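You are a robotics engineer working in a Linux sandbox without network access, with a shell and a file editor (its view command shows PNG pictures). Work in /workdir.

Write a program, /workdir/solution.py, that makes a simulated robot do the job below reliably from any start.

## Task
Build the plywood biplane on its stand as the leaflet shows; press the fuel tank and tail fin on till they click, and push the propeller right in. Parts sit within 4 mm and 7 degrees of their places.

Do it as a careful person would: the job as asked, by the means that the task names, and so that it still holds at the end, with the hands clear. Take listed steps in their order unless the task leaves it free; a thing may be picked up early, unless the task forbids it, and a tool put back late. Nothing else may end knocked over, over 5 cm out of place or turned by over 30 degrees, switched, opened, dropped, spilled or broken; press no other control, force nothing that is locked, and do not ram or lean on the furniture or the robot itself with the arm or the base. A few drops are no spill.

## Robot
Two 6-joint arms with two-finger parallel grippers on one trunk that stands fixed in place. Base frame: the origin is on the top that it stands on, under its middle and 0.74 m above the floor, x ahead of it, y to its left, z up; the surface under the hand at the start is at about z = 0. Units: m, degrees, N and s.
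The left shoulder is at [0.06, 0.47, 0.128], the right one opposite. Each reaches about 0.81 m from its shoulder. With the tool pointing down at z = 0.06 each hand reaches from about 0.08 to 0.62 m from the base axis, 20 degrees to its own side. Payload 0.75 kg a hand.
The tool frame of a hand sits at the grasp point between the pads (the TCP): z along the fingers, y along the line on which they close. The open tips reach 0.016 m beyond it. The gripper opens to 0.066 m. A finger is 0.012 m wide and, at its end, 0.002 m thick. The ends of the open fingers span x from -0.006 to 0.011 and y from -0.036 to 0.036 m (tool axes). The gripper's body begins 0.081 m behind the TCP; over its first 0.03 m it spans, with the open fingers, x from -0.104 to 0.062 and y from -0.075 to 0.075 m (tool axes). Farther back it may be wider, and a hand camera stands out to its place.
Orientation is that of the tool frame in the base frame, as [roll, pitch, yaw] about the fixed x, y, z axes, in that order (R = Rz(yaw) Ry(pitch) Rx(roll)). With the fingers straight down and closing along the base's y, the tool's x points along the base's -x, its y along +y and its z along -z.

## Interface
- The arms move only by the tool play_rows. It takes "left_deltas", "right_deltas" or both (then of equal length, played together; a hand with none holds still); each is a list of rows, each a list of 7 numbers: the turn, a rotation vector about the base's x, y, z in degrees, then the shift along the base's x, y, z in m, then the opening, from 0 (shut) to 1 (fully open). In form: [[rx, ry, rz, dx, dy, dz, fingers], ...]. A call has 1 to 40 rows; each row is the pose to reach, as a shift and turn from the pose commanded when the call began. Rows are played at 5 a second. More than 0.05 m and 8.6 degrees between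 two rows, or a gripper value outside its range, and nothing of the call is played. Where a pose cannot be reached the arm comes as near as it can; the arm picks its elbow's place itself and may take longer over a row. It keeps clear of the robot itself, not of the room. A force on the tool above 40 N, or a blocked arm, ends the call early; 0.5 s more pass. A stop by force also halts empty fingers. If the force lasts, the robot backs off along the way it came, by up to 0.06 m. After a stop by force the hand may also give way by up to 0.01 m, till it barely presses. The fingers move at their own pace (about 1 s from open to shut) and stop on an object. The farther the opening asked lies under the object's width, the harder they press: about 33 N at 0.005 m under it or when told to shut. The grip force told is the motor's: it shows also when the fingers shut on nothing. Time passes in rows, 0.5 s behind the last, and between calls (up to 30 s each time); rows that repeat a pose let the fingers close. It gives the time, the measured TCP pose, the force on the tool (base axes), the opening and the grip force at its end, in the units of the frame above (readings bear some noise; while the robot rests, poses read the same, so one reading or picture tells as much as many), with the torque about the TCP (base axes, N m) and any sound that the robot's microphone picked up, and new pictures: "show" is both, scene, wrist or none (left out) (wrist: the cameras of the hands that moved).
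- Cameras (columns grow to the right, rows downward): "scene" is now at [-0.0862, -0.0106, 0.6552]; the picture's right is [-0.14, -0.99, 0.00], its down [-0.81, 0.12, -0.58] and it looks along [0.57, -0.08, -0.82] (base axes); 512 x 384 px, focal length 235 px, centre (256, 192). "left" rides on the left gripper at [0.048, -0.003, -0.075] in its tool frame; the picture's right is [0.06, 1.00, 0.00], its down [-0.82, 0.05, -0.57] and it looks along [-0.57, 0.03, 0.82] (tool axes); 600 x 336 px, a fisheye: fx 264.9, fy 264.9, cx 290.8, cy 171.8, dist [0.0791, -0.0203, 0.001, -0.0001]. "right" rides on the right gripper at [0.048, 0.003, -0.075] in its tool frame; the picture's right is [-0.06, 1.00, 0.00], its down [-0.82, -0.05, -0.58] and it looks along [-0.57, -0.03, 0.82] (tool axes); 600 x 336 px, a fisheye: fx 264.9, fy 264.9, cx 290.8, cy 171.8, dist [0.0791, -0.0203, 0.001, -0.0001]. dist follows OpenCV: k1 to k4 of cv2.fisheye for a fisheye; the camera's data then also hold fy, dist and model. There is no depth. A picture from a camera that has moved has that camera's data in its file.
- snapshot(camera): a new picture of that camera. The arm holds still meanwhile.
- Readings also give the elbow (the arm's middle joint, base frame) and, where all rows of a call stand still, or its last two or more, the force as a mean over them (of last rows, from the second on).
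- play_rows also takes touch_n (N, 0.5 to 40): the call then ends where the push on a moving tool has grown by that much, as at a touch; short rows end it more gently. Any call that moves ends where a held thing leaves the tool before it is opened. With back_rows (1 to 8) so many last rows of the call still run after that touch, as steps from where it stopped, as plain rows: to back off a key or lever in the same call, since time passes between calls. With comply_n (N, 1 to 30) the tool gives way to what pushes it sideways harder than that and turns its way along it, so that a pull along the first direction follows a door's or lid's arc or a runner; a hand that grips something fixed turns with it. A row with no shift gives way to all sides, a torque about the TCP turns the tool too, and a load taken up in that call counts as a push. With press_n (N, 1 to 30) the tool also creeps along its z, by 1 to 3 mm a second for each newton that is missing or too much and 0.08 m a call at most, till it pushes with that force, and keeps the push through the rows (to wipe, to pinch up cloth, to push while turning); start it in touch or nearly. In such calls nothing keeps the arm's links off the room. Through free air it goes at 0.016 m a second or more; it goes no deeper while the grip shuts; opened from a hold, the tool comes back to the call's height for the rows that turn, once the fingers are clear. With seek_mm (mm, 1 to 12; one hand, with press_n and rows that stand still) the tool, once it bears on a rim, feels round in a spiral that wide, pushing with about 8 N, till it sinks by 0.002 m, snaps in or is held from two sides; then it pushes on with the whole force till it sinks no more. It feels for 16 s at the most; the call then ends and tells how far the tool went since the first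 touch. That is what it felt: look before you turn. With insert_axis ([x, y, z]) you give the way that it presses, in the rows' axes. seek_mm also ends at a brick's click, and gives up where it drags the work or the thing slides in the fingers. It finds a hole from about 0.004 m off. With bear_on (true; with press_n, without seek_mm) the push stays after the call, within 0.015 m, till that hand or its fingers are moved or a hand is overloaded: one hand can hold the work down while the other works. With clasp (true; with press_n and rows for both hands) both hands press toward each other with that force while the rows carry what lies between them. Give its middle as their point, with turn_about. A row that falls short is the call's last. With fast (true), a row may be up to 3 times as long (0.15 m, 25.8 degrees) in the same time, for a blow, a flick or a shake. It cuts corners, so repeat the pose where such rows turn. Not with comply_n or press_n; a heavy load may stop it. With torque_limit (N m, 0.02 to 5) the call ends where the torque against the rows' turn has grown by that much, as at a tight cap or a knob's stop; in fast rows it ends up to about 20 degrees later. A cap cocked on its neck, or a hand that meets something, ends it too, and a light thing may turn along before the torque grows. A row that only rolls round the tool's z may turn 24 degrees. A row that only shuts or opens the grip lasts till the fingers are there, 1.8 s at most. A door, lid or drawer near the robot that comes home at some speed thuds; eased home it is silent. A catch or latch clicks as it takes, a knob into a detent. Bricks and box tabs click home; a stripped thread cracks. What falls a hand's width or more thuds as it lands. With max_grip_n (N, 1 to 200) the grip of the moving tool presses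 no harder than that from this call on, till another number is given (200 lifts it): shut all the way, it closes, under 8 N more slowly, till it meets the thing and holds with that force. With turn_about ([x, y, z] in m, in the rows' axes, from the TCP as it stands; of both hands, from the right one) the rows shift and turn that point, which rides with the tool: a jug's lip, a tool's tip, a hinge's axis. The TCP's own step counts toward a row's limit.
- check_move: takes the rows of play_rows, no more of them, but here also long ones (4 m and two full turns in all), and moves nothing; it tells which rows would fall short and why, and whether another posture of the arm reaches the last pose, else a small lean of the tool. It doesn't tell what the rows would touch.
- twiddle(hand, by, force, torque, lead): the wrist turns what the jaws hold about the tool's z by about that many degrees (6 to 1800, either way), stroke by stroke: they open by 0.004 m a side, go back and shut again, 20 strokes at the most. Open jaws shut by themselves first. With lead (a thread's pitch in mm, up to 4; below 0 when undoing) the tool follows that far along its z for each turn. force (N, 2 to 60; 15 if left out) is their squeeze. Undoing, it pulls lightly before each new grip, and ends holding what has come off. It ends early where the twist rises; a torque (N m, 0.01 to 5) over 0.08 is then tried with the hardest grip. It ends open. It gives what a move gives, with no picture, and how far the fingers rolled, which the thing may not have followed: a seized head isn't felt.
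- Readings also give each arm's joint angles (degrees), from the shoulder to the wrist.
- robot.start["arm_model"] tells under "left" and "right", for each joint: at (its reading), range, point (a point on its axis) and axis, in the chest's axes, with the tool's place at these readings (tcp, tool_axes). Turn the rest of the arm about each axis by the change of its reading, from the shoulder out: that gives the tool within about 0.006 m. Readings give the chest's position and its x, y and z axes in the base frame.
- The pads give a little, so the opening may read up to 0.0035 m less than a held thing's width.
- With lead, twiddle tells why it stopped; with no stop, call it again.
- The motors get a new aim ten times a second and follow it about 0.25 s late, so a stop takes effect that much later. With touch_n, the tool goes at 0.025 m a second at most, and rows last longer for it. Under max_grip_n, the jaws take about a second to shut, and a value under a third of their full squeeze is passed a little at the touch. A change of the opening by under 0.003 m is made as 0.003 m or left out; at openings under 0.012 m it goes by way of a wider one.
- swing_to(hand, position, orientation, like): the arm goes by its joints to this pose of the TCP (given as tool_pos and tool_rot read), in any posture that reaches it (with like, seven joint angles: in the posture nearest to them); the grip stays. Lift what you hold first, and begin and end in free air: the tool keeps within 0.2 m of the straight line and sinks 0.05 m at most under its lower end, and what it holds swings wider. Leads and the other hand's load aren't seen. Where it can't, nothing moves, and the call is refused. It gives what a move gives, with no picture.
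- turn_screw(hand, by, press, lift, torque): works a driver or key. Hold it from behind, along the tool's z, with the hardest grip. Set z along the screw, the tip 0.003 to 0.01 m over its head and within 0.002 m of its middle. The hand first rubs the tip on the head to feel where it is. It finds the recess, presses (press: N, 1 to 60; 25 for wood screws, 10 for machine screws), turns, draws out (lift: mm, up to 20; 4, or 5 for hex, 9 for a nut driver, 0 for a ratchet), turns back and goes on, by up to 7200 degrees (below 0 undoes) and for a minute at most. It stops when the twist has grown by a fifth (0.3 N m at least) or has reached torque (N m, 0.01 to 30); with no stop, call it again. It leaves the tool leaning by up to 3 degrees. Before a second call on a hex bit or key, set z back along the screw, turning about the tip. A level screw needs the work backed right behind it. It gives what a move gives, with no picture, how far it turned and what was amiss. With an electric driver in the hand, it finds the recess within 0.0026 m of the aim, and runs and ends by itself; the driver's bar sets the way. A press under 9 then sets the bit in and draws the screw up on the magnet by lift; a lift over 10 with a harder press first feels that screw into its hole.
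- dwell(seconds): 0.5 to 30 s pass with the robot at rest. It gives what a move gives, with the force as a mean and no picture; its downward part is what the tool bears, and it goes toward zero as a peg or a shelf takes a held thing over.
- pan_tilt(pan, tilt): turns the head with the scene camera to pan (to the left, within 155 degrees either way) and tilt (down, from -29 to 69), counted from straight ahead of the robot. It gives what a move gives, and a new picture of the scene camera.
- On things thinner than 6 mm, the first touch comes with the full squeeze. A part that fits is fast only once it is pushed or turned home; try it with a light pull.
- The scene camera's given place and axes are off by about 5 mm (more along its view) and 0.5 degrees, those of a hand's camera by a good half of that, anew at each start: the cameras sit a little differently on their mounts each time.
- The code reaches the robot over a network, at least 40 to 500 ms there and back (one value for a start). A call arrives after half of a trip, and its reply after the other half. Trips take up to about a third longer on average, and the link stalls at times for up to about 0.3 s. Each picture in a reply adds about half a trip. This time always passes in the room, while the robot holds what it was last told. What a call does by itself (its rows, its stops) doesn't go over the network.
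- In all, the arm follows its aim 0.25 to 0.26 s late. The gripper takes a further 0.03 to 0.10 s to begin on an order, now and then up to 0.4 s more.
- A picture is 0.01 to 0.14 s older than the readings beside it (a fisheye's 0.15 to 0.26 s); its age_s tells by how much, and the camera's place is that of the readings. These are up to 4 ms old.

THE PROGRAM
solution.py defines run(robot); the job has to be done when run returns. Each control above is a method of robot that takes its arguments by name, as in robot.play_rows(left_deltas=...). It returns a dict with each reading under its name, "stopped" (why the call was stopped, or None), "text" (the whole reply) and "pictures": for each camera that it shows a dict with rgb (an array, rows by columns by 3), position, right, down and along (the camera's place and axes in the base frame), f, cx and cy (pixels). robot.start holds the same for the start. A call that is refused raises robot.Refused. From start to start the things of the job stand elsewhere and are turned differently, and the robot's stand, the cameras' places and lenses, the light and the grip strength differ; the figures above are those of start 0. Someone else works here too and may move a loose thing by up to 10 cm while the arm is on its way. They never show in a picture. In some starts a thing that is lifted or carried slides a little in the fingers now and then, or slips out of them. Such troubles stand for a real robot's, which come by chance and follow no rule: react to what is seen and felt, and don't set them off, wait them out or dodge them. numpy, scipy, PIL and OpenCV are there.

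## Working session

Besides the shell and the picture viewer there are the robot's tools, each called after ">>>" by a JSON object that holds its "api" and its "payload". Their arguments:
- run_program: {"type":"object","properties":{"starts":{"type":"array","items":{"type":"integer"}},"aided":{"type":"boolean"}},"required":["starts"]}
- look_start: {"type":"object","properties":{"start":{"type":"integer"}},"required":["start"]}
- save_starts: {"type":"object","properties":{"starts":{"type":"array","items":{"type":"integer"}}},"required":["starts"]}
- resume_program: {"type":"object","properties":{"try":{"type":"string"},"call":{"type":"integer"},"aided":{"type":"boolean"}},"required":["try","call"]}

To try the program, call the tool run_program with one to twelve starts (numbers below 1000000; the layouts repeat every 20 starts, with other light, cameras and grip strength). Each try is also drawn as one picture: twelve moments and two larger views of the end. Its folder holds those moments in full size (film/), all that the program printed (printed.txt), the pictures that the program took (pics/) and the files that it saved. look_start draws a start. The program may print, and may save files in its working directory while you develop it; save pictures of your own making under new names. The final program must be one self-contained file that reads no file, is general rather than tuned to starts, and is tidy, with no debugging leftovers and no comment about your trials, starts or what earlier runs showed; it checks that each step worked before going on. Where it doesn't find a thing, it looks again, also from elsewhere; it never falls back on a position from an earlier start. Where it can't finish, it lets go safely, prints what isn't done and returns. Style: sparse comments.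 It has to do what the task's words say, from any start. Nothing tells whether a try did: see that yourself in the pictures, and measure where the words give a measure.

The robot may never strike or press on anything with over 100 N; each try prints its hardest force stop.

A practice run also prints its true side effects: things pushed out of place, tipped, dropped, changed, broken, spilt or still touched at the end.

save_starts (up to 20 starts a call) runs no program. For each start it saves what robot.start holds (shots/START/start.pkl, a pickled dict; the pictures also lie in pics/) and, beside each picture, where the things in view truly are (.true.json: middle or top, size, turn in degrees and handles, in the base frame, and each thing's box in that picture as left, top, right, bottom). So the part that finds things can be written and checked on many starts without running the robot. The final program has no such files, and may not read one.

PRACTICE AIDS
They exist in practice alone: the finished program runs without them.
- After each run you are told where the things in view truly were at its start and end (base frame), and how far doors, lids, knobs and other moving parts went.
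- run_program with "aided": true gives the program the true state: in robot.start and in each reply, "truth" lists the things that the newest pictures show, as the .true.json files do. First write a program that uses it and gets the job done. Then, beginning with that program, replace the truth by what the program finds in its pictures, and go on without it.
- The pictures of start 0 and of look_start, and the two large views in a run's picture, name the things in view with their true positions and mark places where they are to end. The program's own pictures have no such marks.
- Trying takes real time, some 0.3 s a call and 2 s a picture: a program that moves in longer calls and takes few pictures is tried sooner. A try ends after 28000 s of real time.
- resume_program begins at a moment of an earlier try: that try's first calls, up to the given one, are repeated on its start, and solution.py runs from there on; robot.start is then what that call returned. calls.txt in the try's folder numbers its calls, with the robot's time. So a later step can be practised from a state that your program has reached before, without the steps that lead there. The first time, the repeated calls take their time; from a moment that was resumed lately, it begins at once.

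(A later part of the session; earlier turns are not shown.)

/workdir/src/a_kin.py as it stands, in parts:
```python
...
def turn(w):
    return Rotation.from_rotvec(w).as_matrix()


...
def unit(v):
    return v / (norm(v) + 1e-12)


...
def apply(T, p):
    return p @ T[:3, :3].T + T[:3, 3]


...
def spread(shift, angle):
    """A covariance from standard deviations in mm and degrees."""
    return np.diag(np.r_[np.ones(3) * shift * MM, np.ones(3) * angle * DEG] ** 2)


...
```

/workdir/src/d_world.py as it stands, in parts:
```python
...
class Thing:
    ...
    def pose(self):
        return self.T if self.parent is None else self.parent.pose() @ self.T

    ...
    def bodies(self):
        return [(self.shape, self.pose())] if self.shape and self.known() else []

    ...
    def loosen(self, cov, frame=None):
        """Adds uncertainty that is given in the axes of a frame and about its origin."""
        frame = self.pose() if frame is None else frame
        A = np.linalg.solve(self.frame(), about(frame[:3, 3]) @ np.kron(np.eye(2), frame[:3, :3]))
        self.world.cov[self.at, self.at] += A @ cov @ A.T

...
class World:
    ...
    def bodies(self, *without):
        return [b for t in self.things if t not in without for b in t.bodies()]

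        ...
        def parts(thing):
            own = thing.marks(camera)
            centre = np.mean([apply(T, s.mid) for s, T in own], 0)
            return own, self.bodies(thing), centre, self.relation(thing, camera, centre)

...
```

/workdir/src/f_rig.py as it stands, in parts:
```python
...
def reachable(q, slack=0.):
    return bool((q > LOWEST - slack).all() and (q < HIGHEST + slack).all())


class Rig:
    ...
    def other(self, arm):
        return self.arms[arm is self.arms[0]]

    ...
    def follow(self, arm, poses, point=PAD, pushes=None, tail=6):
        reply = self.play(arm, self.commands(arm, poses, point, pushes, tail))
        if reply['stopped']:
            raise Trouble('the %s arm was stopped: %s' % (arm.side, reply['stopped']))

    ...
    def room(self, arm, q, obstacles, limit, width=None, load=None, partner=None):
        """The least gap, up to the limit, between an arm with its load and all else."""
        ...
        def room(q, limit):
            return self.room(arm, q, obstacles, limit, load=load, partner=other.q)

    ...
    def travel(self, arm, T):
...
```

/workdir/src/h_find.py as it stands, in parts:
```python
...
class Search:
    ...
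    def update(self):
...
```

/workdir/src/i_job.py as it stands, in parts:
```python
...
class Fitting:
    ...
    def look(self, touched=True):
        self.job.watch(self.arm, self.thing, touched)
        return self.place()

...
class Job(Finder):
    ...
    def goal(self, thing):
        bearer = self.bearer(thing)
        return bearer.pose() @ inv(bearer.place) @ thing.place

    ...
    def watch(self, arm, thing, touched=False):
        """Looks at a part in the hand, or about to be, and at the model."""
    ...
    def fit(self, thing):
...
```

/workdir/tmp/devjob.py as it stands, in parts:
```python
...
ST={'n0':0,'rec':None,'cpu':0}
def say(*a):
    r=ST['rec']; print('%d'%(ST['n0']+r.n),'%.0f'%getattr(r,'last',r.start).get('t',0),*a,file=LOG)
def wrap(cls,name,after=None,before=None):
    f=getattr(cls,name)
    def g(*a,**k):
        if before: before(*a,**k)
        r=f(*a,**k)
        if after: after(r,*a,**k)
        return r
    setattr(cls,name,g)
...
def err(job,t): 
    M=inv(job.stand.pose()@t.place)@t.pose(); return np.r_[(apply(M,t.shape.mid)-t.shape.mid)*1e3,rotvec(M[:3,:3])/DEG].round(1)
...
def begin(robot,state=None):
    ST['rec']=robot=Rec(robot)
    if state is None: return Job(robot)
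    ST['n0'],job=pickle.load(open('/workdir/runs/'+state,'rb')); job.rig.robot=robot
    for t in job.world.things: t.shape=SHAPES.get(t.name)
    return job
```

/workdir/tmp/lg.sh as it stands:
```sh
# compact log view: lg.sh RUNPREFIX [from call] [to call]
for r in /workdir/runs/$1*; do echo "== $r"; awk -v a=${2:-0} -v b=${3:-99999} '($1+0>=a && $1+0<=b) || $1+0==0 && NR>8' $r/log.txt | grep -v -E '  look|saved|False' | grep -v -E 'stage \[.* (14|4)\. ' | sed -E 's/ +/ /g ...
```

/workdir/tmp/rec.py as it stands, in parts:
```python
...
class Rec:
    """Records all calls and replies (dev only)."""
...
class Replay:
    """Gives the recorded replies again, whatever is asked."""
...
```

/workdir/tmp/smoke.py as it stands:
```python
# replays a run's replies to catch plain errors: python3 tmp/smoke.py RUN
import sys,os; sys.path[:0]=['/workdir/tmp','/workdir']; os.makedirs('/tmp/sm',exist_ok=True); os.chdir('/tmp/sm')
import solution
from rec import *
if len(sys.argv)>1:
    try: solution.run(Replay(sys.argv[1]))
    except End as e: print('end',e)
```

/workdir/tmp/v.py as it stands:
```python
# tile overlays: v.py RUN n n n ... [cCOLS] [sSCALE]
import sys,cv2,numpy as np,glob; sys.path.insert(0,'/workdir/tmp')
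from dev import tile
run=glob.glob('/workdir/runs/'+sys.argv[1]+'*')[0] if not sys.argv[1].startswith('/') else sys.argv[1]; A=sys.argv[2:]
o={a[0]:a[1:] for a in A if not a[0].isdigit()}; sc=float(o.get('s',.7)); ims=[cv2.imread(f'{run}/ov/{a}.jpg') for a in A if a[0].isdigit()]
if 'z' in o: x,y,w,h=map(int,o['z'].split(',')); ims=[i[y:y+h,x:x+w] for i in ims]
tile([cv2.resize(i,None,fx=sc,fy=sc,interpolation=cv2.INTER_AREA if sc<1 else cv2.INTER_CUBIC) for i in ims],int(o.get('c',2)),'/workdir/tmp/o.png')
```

>>> {"api": "run_program", "payload": {"starts": [0,7]}}

```text
start 0: the program ran to its end; ended at 745 s after 366 calls; force stops 0; side effects: none; picture: runs/020_start0/film.png
truly, at the start (base frame, m): biplane stand middle [0.252, -0.013, 0.041], turned 118.0 degrees; undercarriage middle [0.281, -0.161, 0.036], turned 176.0 degrees; lower wing middle [0.276, 0.263, 0.028], turned -91.0 degrees; fuselage middle [0.289, -0.547, 0.035], turned -94.0 degrees; wing strut middle [0.246, -0.377, 0.036], turned -93.0 degrees; wing strut middle [0.244, -0.415, 0.036], turned -93.0 degrees; upper wing middle [0.349, 0.262, 0.028], turned -91.0 degrees; tailplane middle [0.206, 0.336, 0.028], turned -91.0 degrees; propeller middle [0.258, -0.452, 0.043], turned -3.0 degrees; fuel tank middle [0.135, 0.202, 0.007], turned 89.0 degrees; tail fin middle [0.203, 0.177, 0.038], turned -1.0 degrees; wing parts board middle [0.281, 0.263, 0.013], turned -91.0 degrees; biplane leaflet middle [0.534, -0.045, 0.133], turned -93.0 degrees; fuselage parts board middle [0.293, -0.363, 0.025], turned -93.0 degrees
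truly, at the end (base frame, m): biplane stand middle [0.207, -0.063, 0.041], turned 116.0 degrees; lower wing middle [0.23, -0.052, 0.063], turned -65.0 degrees; fuselage middle [0.204, -0.063, 0.101], turned 114.0 degrees; wing strut middle [0.198, 0.019, 0.092], turned -65.0 degrees; wing strut middle [0.263, -0.122, 0.092], turned -65.0 degrees; upper wing middle [0.23, -0.051, 0.121], turned -65.0 degrees; tailplane middle [0.206, 0.336, 0.028], turned -91.0 degrees; propeller middle [0.258, -0.452, 0.043], turned -3.0 degrees; fuel tank middle [0.23, -0.051, 0.132], turned -66.0 degrees; tail fin middle [0.203, 0.177, 0.038], turned -1.0 degrees; fuselage parts board middle [0.293, -0.363, 0.025], turned -93.0 degrees; biplane leaflet middle [0.534, -0.045, 0.133], turned -93.0 degrees; wing parts board middle [0.281, 0.263, 0.013], turned -91.0 degrees

start 7: the program ran to its end; ended at 530 s after 243 calls; force stops 0; side effects: plane upper is still touched; picture: runs/020_start7/film.png
truly, at the start (base frame, m): biplane stand middle [0.286, 0.019, 0.041], turned -26.0 degrees; undercarriage middle [0.305, -0.179, 0.04], turned -93.0 degrees; lower wing middle [0.333, 0.362, 0.028], turned -85.0 degrees; fuselage middle [0.402, -0.235, 0.051], turned 177.0 degrees; wing strut middle [0.303, -0.261, 0.036], turned -93.0 degrees; wing strut middle [0.3, -0.299, 0.036], turned -93.0 degrees; upper wing middle [0.406, 0.369, 0.028], turned -85.0 degrees; tailplane middle [0.256, 0.427, 0.028], turned -85.0 degrees; propeller middle [0.314, -0.336, 0.043], turned -3.0 degrees; fuel tank middle [0.191, 0.33, 0.007], turned 93.0 degrees; tail fin middle [0.155, 0.189, 0.006], turned 44.0 degrees; wing parts board middle [0.338, 0.363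, 0.013], turned -85.0 degrees; fuselage parts board middle [0.349, -0.248, 0.025], turned -93.0 degrees; biplane leaflet middle [0.596, 0.088, 0.133], turned -92.0 degrees
truly, at the end (base frame, m): biplane stand middle [0.285, 0.017, 0.041], turned -26.0 degrees; undercarriage middle [0.274, -0.006, 0.044], turned -27.0 degrees; lower wing middle [0.273, -0.006, 0.064], turned -26.0 degrees; fuselage middle [0.284, 0.021, 0.102], turned -26.0 degrees; wing strut middle [0.339, -0.038, 0.097], turned -26.0 degrees; wing strut middle [0.201, 0.03, 0.088], turned -27.0 degrees; upper wing middle [0.256, 0.014, 0.136], turned -27.0 degrees; tailplane middle [0.256, 0.427, 0.028], turned -85.0 degrees; propeller middle [0.314, -0.336, 0.043], turned -3.0 degrees; fuel tank middle [0.191, 0.33, 0.007], turned 93.0 degrees; tail fin middle [0.155, 0.189, 0.006], turned 44.0 degrees; fuselage parts board middle [0.349, -0.248, 0.025], turned -93.0 degrees; biplane leaflet middle [0.596, 0.088, 0.133], turned -92.0 degrees; wing parts board middle [0.338, 0.363, 0.013], turned -85.0 degrees
, tail)
    ~~~~~~~~~~~~~~~^^^^^^^^^^^^^^^^^^^^^^^^^^^^^^^^^^^^^^^^^^^^^^^^^^^^^^^^^^^^^^^^^^^^^^^^^^^^^^^^^^^^^^^
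  File "/workdir/src/f_rig.py", line 125, in follow
    raise Trouble('the %s arm was stopped: %s' % (arm.side, reply['stopped']))
a_kin.Trouble: the left arm was stopped: out of reach
```

```bash
cd /workdir; bash tmp/lg.sh 020 5
```

```text
== /workdir/runs/020_start0
17 identify undercarriage True [277. -160. 35.] [-0. -0. 1.]
22 56 identify stand True [203. -58. 42.] [-0. 0. 1.]
24 identify fuselage True [285. -545. 36.] [0.01 -0. 1.]
30 identify tank True [131. 203. 7.] [0. -0. 1.]
48 identify fin True [195. 180. 44.] [0.05 -0. 1.]
51 wall 0.5630184921792976
53 plan undercarriage 0.0 [('right', 6, [0.0, 0.0, 60.0], [0.0, 0.0, -1.0])]
61 165 took undercarriage w 4.8 [0. -0.5 0. 0.3 0.1 0.1]
63 plan undercarriage 0.0 [('right', 6, [0.0, -0.0, 60.0], [0.0, 0.0, -1.0])]
72 stage [0.6 -0.6 -1. 1. 0.2 -0.2 -2.] seen [0.1 0. -2.1] rot [-0. -0.3 0.1] S [203.2 -57.9]
74 stage [1.3 -1.4 -1. 1. 0.2 -0.2 -2.] seen [0.1 -2.5 -0.3] rot [0.1 0.3 0.2] S [203.2 -58.1]
82 stage [-0.6 0.6 -1. 1. -0.2 0.2 -2.] seen [0.1 -0.4 -3.9] rot [0.3 -0.5 0.5] S [202.7 -59.2]
84 stage [0.1 -0.2 -4.4 0. -0.1 0.1 -2.] seen [-0.3 -0.1 -5.5] rot [-0.1 0.3 0.4] S [202.3 -61.]
86 stage [0. 0. -12. 0. -0. -0. -2.5] seen [0. -0.3 -12.] rot [0. 0.1 0.] S [202.3 -61.4]
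90 DONE undercarriage [-0. -0.1 -0.1 -0.2 0.1 0.1]
93 plan lower wing 0.5 [('left', 42, [0.0, 0.0, 3.0], [0.3, 0.0, -1.0])]
101 242 took lower wing w 40.8 [-0.1 0. -0. 0.1 -0.1 0.1]
103 plan lower wing 0.3 [('left', 42, [-0.0, -0.0, 2.0], [0.3, 0.0, -1.0])]
114 stage [-0.6 0.6 -1. 1. -0.2 0.2 -2.] seen [1.3 0.4 -1.3] rot [0.1 -0.4 0.1] S [202.6 -61.6]
116 stage [-2.6 1. -1. 1. -0.2 0.2 -2.] seen [1. 1.6 -5.1] rot [0.2 -1. -0.1] S [202.4 -62.]
118 stage [0.5 0.8 -5.6 0. -0.1 0.1 -2.] seen [1.4 0.2 -7.8] rot [-0.1 -2.1 -0.3] S [202.7 -61.7]
120 stage [0. 0. -19. 0. -0. -0. -2.5] seen [0.9 -0. -18.4] rot [-0.1 -0. 0.3] S [202.6 -62.]
124 DONE lower wing [1.3 0.4 1. 0.1 -0. 0.6]
128 plan fuselage 0.7 [('right', 18, [0.0, -29.0, 24.0], [0.0, -0.3, -1.0])]
137 309 took fuselage w 17.3 [-0. -0.2 -0.9 0. 0.2 0.1]
139 plan fuselage 0.7 [('right', 18, [-0.0, -29.0, 23.0], [-0.0, -0.3, -1.0])]
148 stage [-0.6 -0.6 -1. 1. -0.2 -0.2 -2.] seen [2.5 1.7 -1.] rot [-0.4 0.1 -0.1] S [203.7 -61.5]
150 stage [-2.6 -2.6 -1. 1. -0.2 -0.2 -2.] seen [-3.6 -2.9 -2.7] rot [0.7 -0.1 0.1] S [203. -61.7]
152 stage [-1.8 -1.4 -3.2 0. -0.1 -0.1 -2.] seen [-2. -0.4 -9.] rot [0.9 0.7 -0.7] S [202.4 -62.2]
154 stage [0. 0. -13. 0. -0. -0. -2.5] seen [-0.5 -0.4 -12.5] rot [0.2 0.1 0.2] S [203.1 -62.]
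158 DONE fuselage [-0.5 -0.6 0.3 0. 0.1 0.9]
161 plan strut 0.0 [('right', 6, [0.0, 0.0, 32.0], [0.0, 0.0, -1.0])]
169 374 took strut w 5.6 [-0. -0.2 0.3 -0.1 0. 0.1]
171 plan strut 0.0 [('right', 6, [-0.0, -0.0, 32.0], [-0.0, -0.0, -1.0])]
180 stage [-0.6 0.6 -1. 1. -0.2 0.2 -2.] seen [0.2 -0.8 -3.7] rot [0.5 -0.9 -0.8] S [202.3 -63.2]
182 stage [0.1 -0.4 -4.2 0. -0.1 0.1 -2.] seen [-0.3 0.1 -5.8] rot [0. 0.4 -0.1] S [202.6 -61.9]
186 DONE strut [-0.4 0.9 -0.4 0. -0.2 1.2]
189 plan strut 0.4 [('right', 36, [0.0, 0.0, 52.0], [0.0, 0.0, -1.0])]
198 432 took strut w 35.0 [0.2 0. -0.5 -0.2 -0.1 0.1]
200 plan strut 0.3 [('right', 36, [-0.0, -0.0, 51.0], [-0.0, -0.0, -1.0])]
211 stage [0.6 0.6 -1. 1. 0.2 0.2 -2.] seen [-0.4 -0.2 -3.1] rot [0.1 0.2 1.3] S [202.7 -61.5]
213 stage [1.8 1.6 -1. 1. 0.2 0.2 -2.] seen [-0.3 -0.1 -2.8] rot [0.7 0.1 1.1] S [201.9 -61.6]
215 stage [2.9 2.5 -1. 1. 0.2 0.2 -2.] seen [-0.4 -0. -2.7] rot [0.6 0.8 1.2] S [201. -61.7]
219 stage [-0.1 1.9 -3.8 0. 0.1 0.1 -2.] seen [-0.6 0.2 -5.3] rot [0.6 1.5 0.3] S [199.7 -61.7]
223 DONE strut [0.4 4.4 0.1 -0.2 0.4 -2.5]
227 plan upper wing 0.3 [('left', 48, [0.0, 0.0, 3.0], [0.3, 0.0, -1.0])]
236 502 took upper wing w 46.7 [-1.1 -0. 0.1 0.2 -0. -0.1]
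238 plan upper wing 0.1 [('left', 48, [-1.0, -0.0, 2.0], [0.3, 0.0, -1.0])]
249 stage [-0.6 0.6 -1. 1. -0.2 0.2 -2.] seen [0.1 0.3 -1.1] rot [0.1 0.4 -0.1] S [204.1 -62.2]
251 stage [-1.5 1.1 -1. 1. -0.2 0.2 -2.] seen [-0.1 0.5 -5.9] rot [0.2 -2. 0.5] S [202.1 -62.5]
253 stage [-0. 0.3 -6.4 0. -0.1 0.1 -2.] seen [0.4 0.1 -9.3] rot [0.2 -1. -0.1] S [202.9 -62.3]
255 stage [0. 0. -18. 0. -0. -0. -2.5] seen [0.3 0.2 -18.1] rot [0.1 -0. -0.2] S [203.2 -61.8]
259 DONE upper wing [1.1 -0.1 0.4 -0.8 0.1 -0.5]
262 plan tank 1.6 [('left', 20, [0.0, 0.0, 8.0], [0.0, 0.0, -1.0])]
271 567 took tank w 18.9 [0. -0.7 -0.1 -0.1 0.2 0.1]
273 plan tank 1.3 [('left', 20, [-0.0, -1.0, 9.0], [-0.0, 0.0, -1.0])]
284 stage [-0.6 -0.6 -1. 1. -0.2 -0.2 -2.] seen [2.4 1.4 -0.1] rot [-1.6 -0.4 -0.3] S [204.3 -62.]
286 stage [-2.6 -2.6 -1. 1. -0.2 -0.2 -2.] seen [-1.7 -1.2 -2.8] rot [0.2 -0.6 0.2] S [204.3 -61.5]
288 stage [-2.6 -2.6 -1. 1. -0.2 -0.2 -2.] seen [0.1 -0.9 -3.3] rot [-0.6 -0.7 0.1] S [204.8 -61.2]
290 stage [0. -0.4 -3.8 0. -0.1 -0.1 -2.] seen [0.5 -0.8 -6.8] rot [0.4 -1.4 0.2] S [204.2 -61.6]
292 stage [0. 0. -12. 0. -0. -0. -2.5] seen [0.1 -0.8 -9.3] rot [0.1 0.2 0.3] S [204.4 -61.8]
294 stage [0. 0. -12. 0. -0. -0. -4.] seen [0.3 -0.9 -9.2] rot [0.5 -0.4 0.] S [203.8 -61.7]
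296 stage [0. 0. -12. 0. -0. -0. -6.] seen [0.2 -0.9 -9.3] rot [0.7 0.3 0.1] S [203.4 -62.]
306 stage [-0.6 0.6 -1. 1. -0.2 0.2 -2.] seen [0.8 -0.2 -0.8] rot [-0.1 -0.1 0.3] S [202.6 -62.1]
308 stage [-2.2 1.6 -1. 1. -0.2 0.2 -2.] seen [0.4 -0.2 -3.] rot [-0.3 -0.8 0.3] S [202. -62.1]
310 stage [-3.4 2.6 -1. 1. -0.2 0.2 -2.] seen [-0.1 -0.1 -3.2] rot [-0.1 0.1 0.6] S [202.1 -62.8]
312 stage [-0.1 -0.1 -3.7 0. -0.1 0.1 -2.] seen [0.3 -0.2 -3.] rot [-0.1 -0.3 0.3] S [202.4 -61.8]
314 stage [0. 0. -12. 0. -0. -0. -2.5] seen [0. -0.1 -9.9] rot [-0. 0.6 0.3] S [203.2 -61.5]
316 stage [0. 0. -12. 0. -0. -0. -4.] seen [0.1 -0.2 -9.8] rot [-0.1 -0.2 -0.2] S [203.3 -61.5]
318 stage [0. 0. -12. 0. -0. -0. -6.] seen [0. -0.1 -9.9] rot [0.2 0.5 0.] S [203.2 -61.6]
326 stage [-0.6 -0.6 -1. 1. -0.2 -0.2 -2.] seen [1.4 2.2 -0.4] rot [-0.8 -0.2 -1.1] S [204.1 -62.]
328 stage [-2.6 -2.6 -1. 1. -0.2 -0.2 -2.] seen [-0.3 -0.8 -3.1] rot [-0.6 0.2 0.] S [204.8 -62.]
330 stage [-3.1 -2.6 -1. 1. -0.2 -0.2 -2.] seen [-0.2 -0.8 -3.2] rot [0. -0.3 0.1] S [205. -61.9]
332 stage [-3.7 -2.6 -1. 1. -0.2 -0.2 -2.] seen [-0.5 -1.2 -2.6] rot [-1.1 0.2 -0.1] S [205.3 -61.9]
334 stage [-0.2 -0.6 -3.1 0. -0.1 -0.1 -2.] seen [-0.1 -0.7 -5.2] rot [0.4 -0.7 -0.3] S [204.9 -62.3]
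336 stage [0. 0. -12. 0. -0. -0. -2.5] seen [0. -0.6 -9.3] rot [0.6 -0. 0.2] S [204.7 -62.3]
338 stage [0. 0. -12. 0. -0. -0. -4.] seen [0.3 -0.4 -9.5] rot [0.4 -0.6 0.] S [203.9 -62.]
340 stage [0. 0. -12. 0. -0. -0. -6.] seen [0.2 -0.5 -9.7] rot [0.6 -0.3 0.] S [203.3 -62.1]
350 stage [-0.6 0.6 -1. 1. -0.2 0.2 -2.] seen [1.6 -0.6 -0.9] rot [-0.2 -0.6 0.] S [202.6 -62.1]
352 stage [-2.6 2. -1. 1. -0.2 0.2 -2.] seen [0. 0.1 -2.2] rot [-0.4 -0.3 0.] S [202.6 -62.5]
354 stage [-3.4 2.7 -1. 1. -0.2 0.2 -2.] seen [-0. -0.1 -3.3] rot [-0.1 0.5 -0.1] S [202.4 -63.2]
356 stage [-0. -0. -3.8 0. -0.1 0.1 -2.] seen [0.5 -0.1 -1.9] rot [-0.3 -0.3 0.1] S [202.8 -62.2]
358 stage [0. 0. -12. 0. -0. -0. -2.5] seen [0.2 0. -9.9] rot [-0.1 -0.3 -0.] S [203.4 -62.2]
360 stage [0. 0. -12. 0. -0. -0. -4.] seen [0.1 0. -10.] rot [-0.2 0.4 -0.1] S [203.5 -62.1]
362 stage [0. 0. -12. 0. -0. -0. -6.] seen [0.1 -0. -10.1] rot [0.2 0.3 0.1] S [203.6 -62.1]
366 DONE tank [-0.2 -0.5 2.2 0.8 0.6 -2.2]
366 cpu 33.873773475 4.444269578999995
== /workdir/runs/020_start7
17 identify tank True [191. 330. 7.] [-0.05 -0.01 1.]
23 identify fin True [155. 189. 8.] [0.98 0.07 -0.17]
26 wall 0.6613829669364806
28 plan undercarriage 0.0 [('right', 6, [0.0, 0.0, 60.0], [0.0, 0.0, -1.0])]
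37 94 took undercarriage w 4.7 [-0. 0.2 -1.2 -0.1 -0.1 0.]
39 plan undercarriage 0.0 [('right', 6, [-0.0, 0.0, 58.0], [0.0, -0.0, -1.0])]
52 stage [0.6 -0.6 -1. 1. 0.2 -0.2 -2.] seen [-0.1 0.6 -4.3] rot [0.3 0. 0.4] S [285.2 17.6]
54 stage [-0.1 0.3 -4.8 0. 0.1 -0.1 -2.] seen [0.2 -0. -8.] rot [-0.1 0.2 -0.3] S [284.8 16.4]
56 stage [0. 0. -12. 0. -0. -0. -2.5] seen [-0.2 0.2 -12.1] rot [0. -0.1 -0.] S [284.7 16.4]
60 DONE undercarriage [-0.2 0. -0.2 0.1 0. 0.]
63 plan lower wing 0.2 [('left', 42, [0.0, 0.0, 3.0], [0.0, 0.0, -1.0])]
72 167 took lower wing w 40.7 [-0.7 -0. 0.6 0.2 0.1 0.1]
74 plan lower wing 0.3 [('left', 42, [-1.0, -0.0, 3.0], [-0.0, 0.0, -1.0])]
83 stage [0.6 -0.6 -1. 1. 0.2 -0.2 -2.] seen [-2. 0.9 -3.8] rot [1. 0.3 0.1] S [284.5 16.1]
85 stage [-1. 0.4 -4.3 0. 0.1 -0.1 -2.] seen [-0.9 0.1 -8.1] rot [0.9 1.1 -0.] S [284.8 15.7]
87 stage [0. 0. -19. 0. -0. -0. -2.5] seen [-0.2 0.1 -18.5] rot [-0. -0.9 -0.5] S [284.9 15.8]
91 DONE lower wing [-0. -0.3 0.4 0.2 0.1 -0.4]
95 plan fuselage 0.4 [('right', 18, [0.0, -29.0, 24.0], [0.0, 0.0, -1.0])]
104 239 took fuselage w 17.3 [0. -1.7 0. -0.1 0. 0.]
106 plan fuselage 0.2 [('right', 18, [-0.0, -30.0, 23.0], [-0.0, -0.0, -1.0])]
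119 stage [0.6 0.6 -1. 1. 0.2 0.2 -2.] seen [-2.2 -0.7 -0.6] rot [0.4 0.2 0.3] S [286.2 18.3]
121 stage [2.6 2.1 -1. 1. 0.2 0.2 -2.] seen [1. 1.3 -3.9] rot [-0.4 0.2 0.3] S [286.3 18.1]
123 stage [0.5 0.6 -4.4 0. 0.1 0.1 -2.] seen [1.6 1.1 -6.1] rot [-0. 0.1 0.4] S [286.3 17.2]
125 stage [0. 0. -13. 0. -0. -0. -2.5] seen [-0.5 1. -12.4] rot [0.1 0.2 -0.5] S [285.3 16.8]
129 DONE fuselage [0.6 0.1 0.3 0.2 0. -0.6]
132 plan strut 0.0 [('right', 6, [0.0, 0.0, 32.0], [0.0, 0.0, -1.0])]
141 316 took strut w 5.4 [-0. 1.4 0.4 0.1 0.3 0.4]
143 plan strut 0.0 [('right', 6, [-0.0, 1.0, 32.0], [-0.0, 0.0, -1.0])]
152 stage [-0.6 -0.6 -1. 1. -0.2 -0.2 -2.] seen [0.1 0.3 -4.] rot [-0.8 -0.1 0.4] S [284.6 14.5]
154 stage [0. 0.1 -4.5 0. -0.1 -0.1 -2.] seen [0.1 -0.2 -4.7] rot [0.1 0.3 0.8] S [284.8 14.7]
156 stage [0. 0. -6. 0. -0. -0. -2.5] seen [-0.3 -0.7 -10.2] rot [-0.2 0.2 -0.] S [285. 14.4]
160 DONE strut [0.1 -1.2 -4.6 -1.4 0.4 -1.2]
163 plan strut 0.4 [('right', 36, [0.0, 0.0, 52.0], [0.0, 0.0, -1.0])]
171 376 took strut w 34.9 [0.6 0. -0.4 -0.1 0. 0.1]
173 plan strut 0.4 [('right', 36, [1.0, -0.0, 52.0], [-0.0, -0.0, -1.0])]
182 stage [-0.6 -0.6 -1. 1. -0.2 -0.2 -2.] seen [-1.5 -1.6 -7.1] rot [-0.4 0.1 -0.] S [285.4 16.1]
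184 stage [-0.8 -0.8 -7.6 0. -0.1 -0.1 -2.] seen [-1.1 -2.7 -8.] rot [-0.1 0. 0.2] S [285.4 16.3]
188 DONE strut [-0.2 -0.2 -1.2 0.2 0.8 -0.3]
192 plan upper wing 0.3 [('left', 48, [0.0, 0.0, 3.0], [0.0, 0.0, -1.0])]
201 442 took upper wing w 46.8 [-0.1 -0. -1.9 -0. -0.1 -0.1]
203 plan upper wing 0.2 [('left', 48, [0.0, -0.0, 0.0], [0.0, 0.0, -1.0])]
214 stage [0.6 -0.6 -1. 1. 0.2 -0.2 -2.] seen [-2.6 2.5 -1.] rot [-1.3 -0.8 -0.] S [285.4 15.7]
216 stage [2.6 -2.6 -1. 1. 0.2 -0.2 -2.] seen [0.3 -0.6 -4.8] rot [-1.5 -0.8 -0.1] S [285.1 15.4]
218 stage [0.1 -0.3 -5.3 0. 0.1 -0.1 -2.] seen [-0.2 -0.6 -9.6] rot [-0.8 -0.7 -0.2] S [285.3 15.5]
220 stage [0. 0. -18. 0. -0. -0. -2.5] seen [-0.6 -0.2 -14.9] rot [-0.3 -0.8 0.] S [285.6 15.6]
222 stage [0. 0. -18. 0. -0. -0. -4.] seen [-0.1 -0.2 -15.3] rot [-0.8 -1.6 0.1] S [285.6 15.6]
224 stage [0. 0. -18. 0. -0. -0. -6.] seen [0.1 -0.2 -15.3] rot [-0.4 -3.3 -0.1] S [285.9 15.5]
232 stage [0.6 0.6 -1. 1. 0.2 0.2 -2.] seen [1. 3.3 -0.8] rot [-0.1 1. 0.2] S [285.4 15.7]
242 529 !! play_rows left hand out of reach, approached as far as the arm can: row 2 (row 2: joint 5 at its end (1 is at the shoulder); short by 0.009
243 530 Traceback (most recent call last):
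 File "solution.py", line 8, in run
 save(job,k); job.fit(t); say('DONE',t.name,err(job,t))
 ~~~~~~~^^^
 File "/workdir/src/i_job.py", line 176, in fit
 self.seat(arm, thing)
 ~~~~~~~~~^^^^^^^^^^^^
 File "/workdir/src/i_job.py", line 166, in seat
 if fitting.enter() and fitting.slide() < 2:
 ~~~~~~~~~~~~~^^
 File "/workdir/src/i_job.py", line 49, in enter
 self.go(np.r_[self.stage[:2], -.5], 1, -2 * Z)
 ~~~~~~~^^^^^^^^^^^^^^^^^^^^^^^^^^^^^^^^^^^^^^^
 File "/workdir/src/i_job.py", line 26, in go
 self.rig.follow(self.arm, [self.tool(s) for s in stages], apply(self.thing.T, self.tip), pushes, tail)
 ~~~~~~~~~~~~~~~^^^^^^^^^^^^^^^^^^^^^^^^^^^^^^^^^^^^^^^^^^^^^^^^^^^^^^^^^^^^^^^^^^^^^^^^^^^^^^^^^^^^^^^
 File "/workdir/src/f_rig.py", line 125, in follow
 raise Trouble('the %s arm was stopped: %s' % (arm.side, reply['stopped']))
a_kin.Trouble: the left arm was stopped: out of reach

243 530 cpu 21.302964693 2.3955226940000043
```

```bash
cd /workdir; grep -E "^(156|160|184|188|220|224) .*look" runs/020_start7/log.txt | cut -c1-200; python3 tmp/v.py 020_start7 160 188 220 224 s.85
```

```text
156 0   look *stand:0.94/15 fusel:0.95/62 lower:0.49/195 fusel:0.93/239 *strut:0.79/100
160 0   look *stand:1.00/21 wing :1.00/13 fusel:0.89/51 lower:0.84/177 fusel:0.97/183 *strut:0.92/68 fin:0.79/25
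184 0   look *stand:0.95/70 wing :1.00/54 lower:0.15/71 *strut:0.87/164
188 0   look *stand:0.98/58 wing :1.00/74 lower:0.96/52 *strut:0.95/111
220 0   look *stand:0.96/68 wing :1.00/76 fusel:0.98/55 fusel:0.92/236 *upper:0.80/192
224 0   look *stand:0.95/66 wing :1.00/75 fusel:0.97/49 fusel:0.93/238 *upper:0.81/184
```

View /workdir/tmp/o.png

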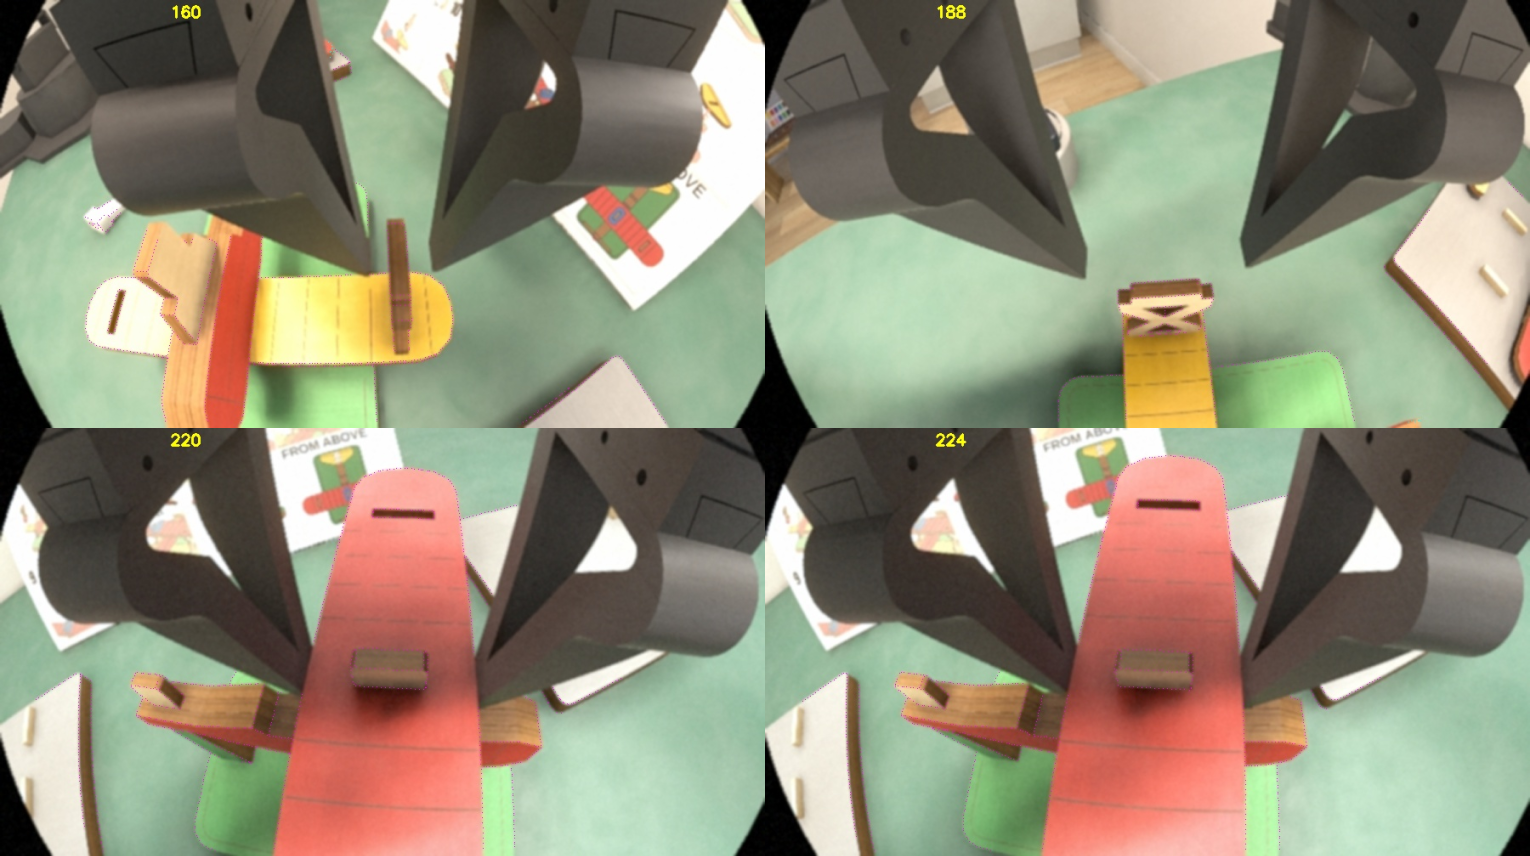

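```bash
cd /workdir; export OMP_NUM_THREADS=1
cat >> tmp/devjob.py <<'E'
def resumed(robot,run,k,n,step=None):
    """State k of a run, replayed up to its call n; then the real robot takes over."""
    R=Replay(run); job=begin(R,'%s/state_%s.pkl'%(run,k)); R.n=ST['n0']; R.C=R.C[:n+1]; F={}
    wrap(Fitting,'__init__',lambda r,s,*a:F.update(f=s))
    cmd={}
    wrap(Rig,'play',lambda r,rig,arm,*a,**k:cmd.update({arm:arm.command}))
    try: (step or (lambda j:j.fit(j.parts[k])))(job)
    except End: pass
    ST['n0']=n; ST['rec']=job.rig.robot=Rec(robot); return job,F.get('f')
def side_view(rig,b,point,azs,dists=(.16,.19,.22),elevs=(10,20,30)):
    obst=rig.world.bodies(b); C=[]
    for az,roll,up,elev,dist in itertools.product(azs,(0,180),(-15,0,15),elevs,dists):
        d=rz(az*DEG)@ry(elev*DEG)@X; d2=rz(az*DEG)@ry((elev+up)*DEG)@X; right=unit(np.cross(d2,Z)); R=np.c_[right,np.cross(d2,right),d2]@rz(roll*DEG)
        Tt=pose(R,point-d*dist)@inv(b.camera.T); q=ik(b.side,Tt)
        if reachable(q) and rig.room(b,q,obst,.03,partner=rig.other(b).q)>.014: C.append((.2*abs(q[3])+.2*abs(q[5])+abs(up)*.01+elev*.03+dist*20,(az,elev,dist),Tt))
    c=min(C,key=lambda c:c[0]); rig.travel(b,c[2]); return c[1]
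E
cat > solution.py <<'E'
import sys; sys.path[:0]=['/workdir/tmp']
from devjob import *
def run(robot):
    job,f=resumed(robot,'020_start7',5,224); rig=job.rig; a=f.arm; b=rig.other(a); t=f.thing; P=job.parts; S=job.stand; rng=np.random.default_rng(0)
    yaw=np.degrees(np.arctan2(*S.pose()[1::-1,0]))
    say(side_view(rig,b,apply(S.pose(),np.array([0,-.026,.095])),[yaw+k+d for k in(90,-90) for d in(-30,-15,0,15,30)]))
    def see(tag):
        job.watch(a,t,True)
        for p in P[:5]: p.loosen(spread(.3,np.array([.5,1.5,.7])))
        for p in P[3:5]: p.loosen(spread(2,.5))
        rig.look(b,S,*P[:6]); say('SEE',tag,*['%s %s'%(p.name[:2],err(job,p)[[0,2,4,5]]) for p in P[:6]])
    def mv(rows,tail=0):
        G=job.goal(t); rig.follow(a,[G@pose(turn(np.array(r[3:6])*DEG),np.array(r[:3])*MM)@inv(t.T) for r in rows],apply(t.T,np.zeros(3)),[-Z*r[6] for r in rows],tail)
        return round((inv(job.goal(t))@t.pose())[2,3]*1e3,1)
    see('stuck')
    for trial in range(20):
        mv(np.linspace([0,0,5,0,0,0,0],[0,0,11,0,0,0,0],5),4); kind=trial%4
        if trial<2: see('up')
        out=[mv(np.linspace([0,0,10,0,0,0,0],[0,0,3,0,0,0,2.5],8),4)]
        for k in range(4):
            if out[-1]<1.5: break
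            u=np.arange(24)
            if kind==0: x=rng.normal()*.8; mv([[x,0,9,0,0,0,0]]*4); out.append(mv(np.linspace([x,0,8,0,0,0,0],[x,0,3,0,0,0,3],4),3))
            if kind==1: out.append(mv([[1.5*np.sin(i*.55)*(i<20),0,2,0,0,3.5*np.sin(i*1.3)*(i<20),2] for i in u],2))
            if kind==2: out.append(mv([[0,0,2,0,4*np.sin(i*.63)*(i<20),0,2] for i in u],2))
            if kind==3: out.append(mv([[0,0,2,0,0,0,(5+4*k)*min(1,i/5)] for i in u[:10]],2)); mv([[0,0,2,0,0,0,2]]*2,2)
        say('TRIAL',kind,out); see('end')
E
python3 tmp/smoke.py
```

```text
(no output)
```

>>> {"api": "resume_program", "payload": {"try": "020_start7", "call": 224}}

```text
start 7: the program crashed; ended at 605 s after 43 calls; force stops 0; side effects: plane fuselage is still touched; plane upper is still touched; picture: runs/021_start7/film.png
truly, at the start (base frame, m): biplane stand middle [0.286, 0.019, 0.041], turned -26.0 degrees; undercarriage middle [0.305, -0.179, 0.04], turned -93.0 degrees; lower wing middle [0.333, 0.362, 0.028], turned -85.0 degrees; fuselage middle [0.402, -0.235, 0.051], turned 177.0 degrees; wing strut middle [0.303, -0.261, 0.036], turned -93.0 degrees; wing strut middle [0.3, -0.299, 0.036], turned -93.0 degrees; upper wing middle [0.406, 0.369, 0.028], turned -85.0 degrees; tailplane middle [0.256, 0.427, 0.028], turned -85.0 degrees; propeller middle [0.314, -0.336, 0.043], turned -3.0 degrees; fuel tank middle [0.191, 0.33, 0.007], turned 93.0 degrees; tail fin middle [0.155, 0.189, 0.006], turned 44.0 degrees; wing parts board middle [0.338, 0.363, 0.013], turned -85.0 degrees; fuselage parts board middle [0.349, -0.248, 0.025], turned -93.0 degrees; biplane leaflet middle [0.596, 0.088, 0.133], turned -92.0 degrees
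truly, at the end (base frame, m): biplane stand middle [0.285, 0.017, 0.041], turned -26.0 degrees; undercarriage middle [0.273, -0.008, 0.044], turned -26.0 degrees; lower wing middle [0.273, -0.008, 0.063], turned -27.0 degrees; fuselage middle [0.284, 0.014, 0.108], turned -26.0 degrees; wing strut middle [0.342, -0.044, 0.092], turned -27.0 degrees; wing strut middle [0.203, 0.026, 0.092], turned -27.0 degrees; upper wing middle [0.275, -0.02, 0.143], turned -25.0 degrees; tailplane middle [0.256, 0.427, 0.028], turned -85.0 degrees; propeller middle [0.314, -0.336, 0.043], turned -3.0 degrees; fuel tank middle [0.191, 0.33, 0.007], turned 93.0 degrees; tail fin middle [0.155, 0.189, 0.006], turned 44.0 degrees; fuselage parts board middle [0.349, -0.248, 0.025], turned -93.0 degrees; biplane leaflet middle [0.596, 0.088, 0.133], turned -92.0 degrees; wing parts board middle [0.338, 0.363, 0.013], turned -85.0 degrees
Traceback (most recent call last):
  File "solution.py", line 27, in run
    say('TRIAL',kind,out); see('end')
                           ~~~^^^^^^^
  File "solution.py", line 8, in see
    job.watch(a,t,True)
    ~~~~~~~~~^^^^^^^^^^
  File "/workdir/src/i_job.py", line 102, in watch
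    raise Trouble('the %s has slipped out' % thing.name)
a_kin.Trouble: the upper wing has slipped out
```

```bash
cd /workdir; grep -E "SEE|TRIAL|!!|Error" runs/021*/log.txt | sed -E 's/ +/ /g; s/\[ /[/g; s/ \]/]/g; s/np.float64//g' | cut -c1-190
```

```text
227 0 SEE stuck un [0.6 0.1 1.1 -0.] lo [1. 0.2 2.5 -0.7] fu [3.2 2.6 3.7 -0.2] st [4.1 -4. 3.7 0.] st [3.4 2.5 4.2 0.2] up [4.7 3.1 0.4 -0.4]
230 0 SEE up un [0.8 0.2 1.1 -0.] lo [1.1 0.4 1.4 -0.1] fu [2.3 1.9 2.2 -0.1] st [3.9 -2.1 3.1 -0.2] st [2. 0.9 1.6 0.1] up [4.1 13.2 3.3 0.7]
239 521 TRIAL 0 [(8.4), (8.2), (8.4), (10.5), (10.1)]
241 0 SEE end un [0.7 -0. 0.2 0.2] lo [0.6 -0. 0.8 -0.4] fu [2. 2.2 2.6 0.1] st [3.8 -1.8 3. -0.] st [0.2 0.1 -0. 0.9] up [3.3 5.6 0.5 -0.6]
244 0 SEE up un [0.5 -0.1 0.1 0.3] lo [0.5 0. 0.4 -0.2] fu [1.7 1.9 2.5 0.3] st [2.7 -1. 1.8 -0.7] st [0.1 -0.1 0.1 1.1] up [3.4 14.4 2. 0.3]
249 553 TRIAL 1 [(5.4), (5.2), (5.0), (5.2), (5.1)]
251 0 SEE end un [0.7 -0.1 0.8 0.] lo [0.9 0. 1.2 -0.6] fu [2. 2.4 1.8 -0.2] st [3.9 -2.4 2.6 -1.2] st [1.8 1. 2.7 0.4] up [2.9 5.5 1.2 0.2]
257 584 TRIAL 2 [(5.7), (4.6), (1.9), (1.9), (0.4)]
259 0 SEE end un [0.3 -0.1 0.2 -0.1] lo [0.1 0. 0.6 -0.2] fu [1.6 3.7 2.5 -0.1] st [4. -1.1 4.8 -0.9] st [-0.1 0.3 0.6 0.9] up [2.6 7.2 4.6 0.4]
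267 605 TRIAL 3 [(15.6), (13.1), (12.7), (-3.1)]
```

```bash
cd /workdir; python3 tmp/v.py 021_start7 227 230 241 251 259 z150,0,600,400 c3 s.9
```

```text
(no output)
```

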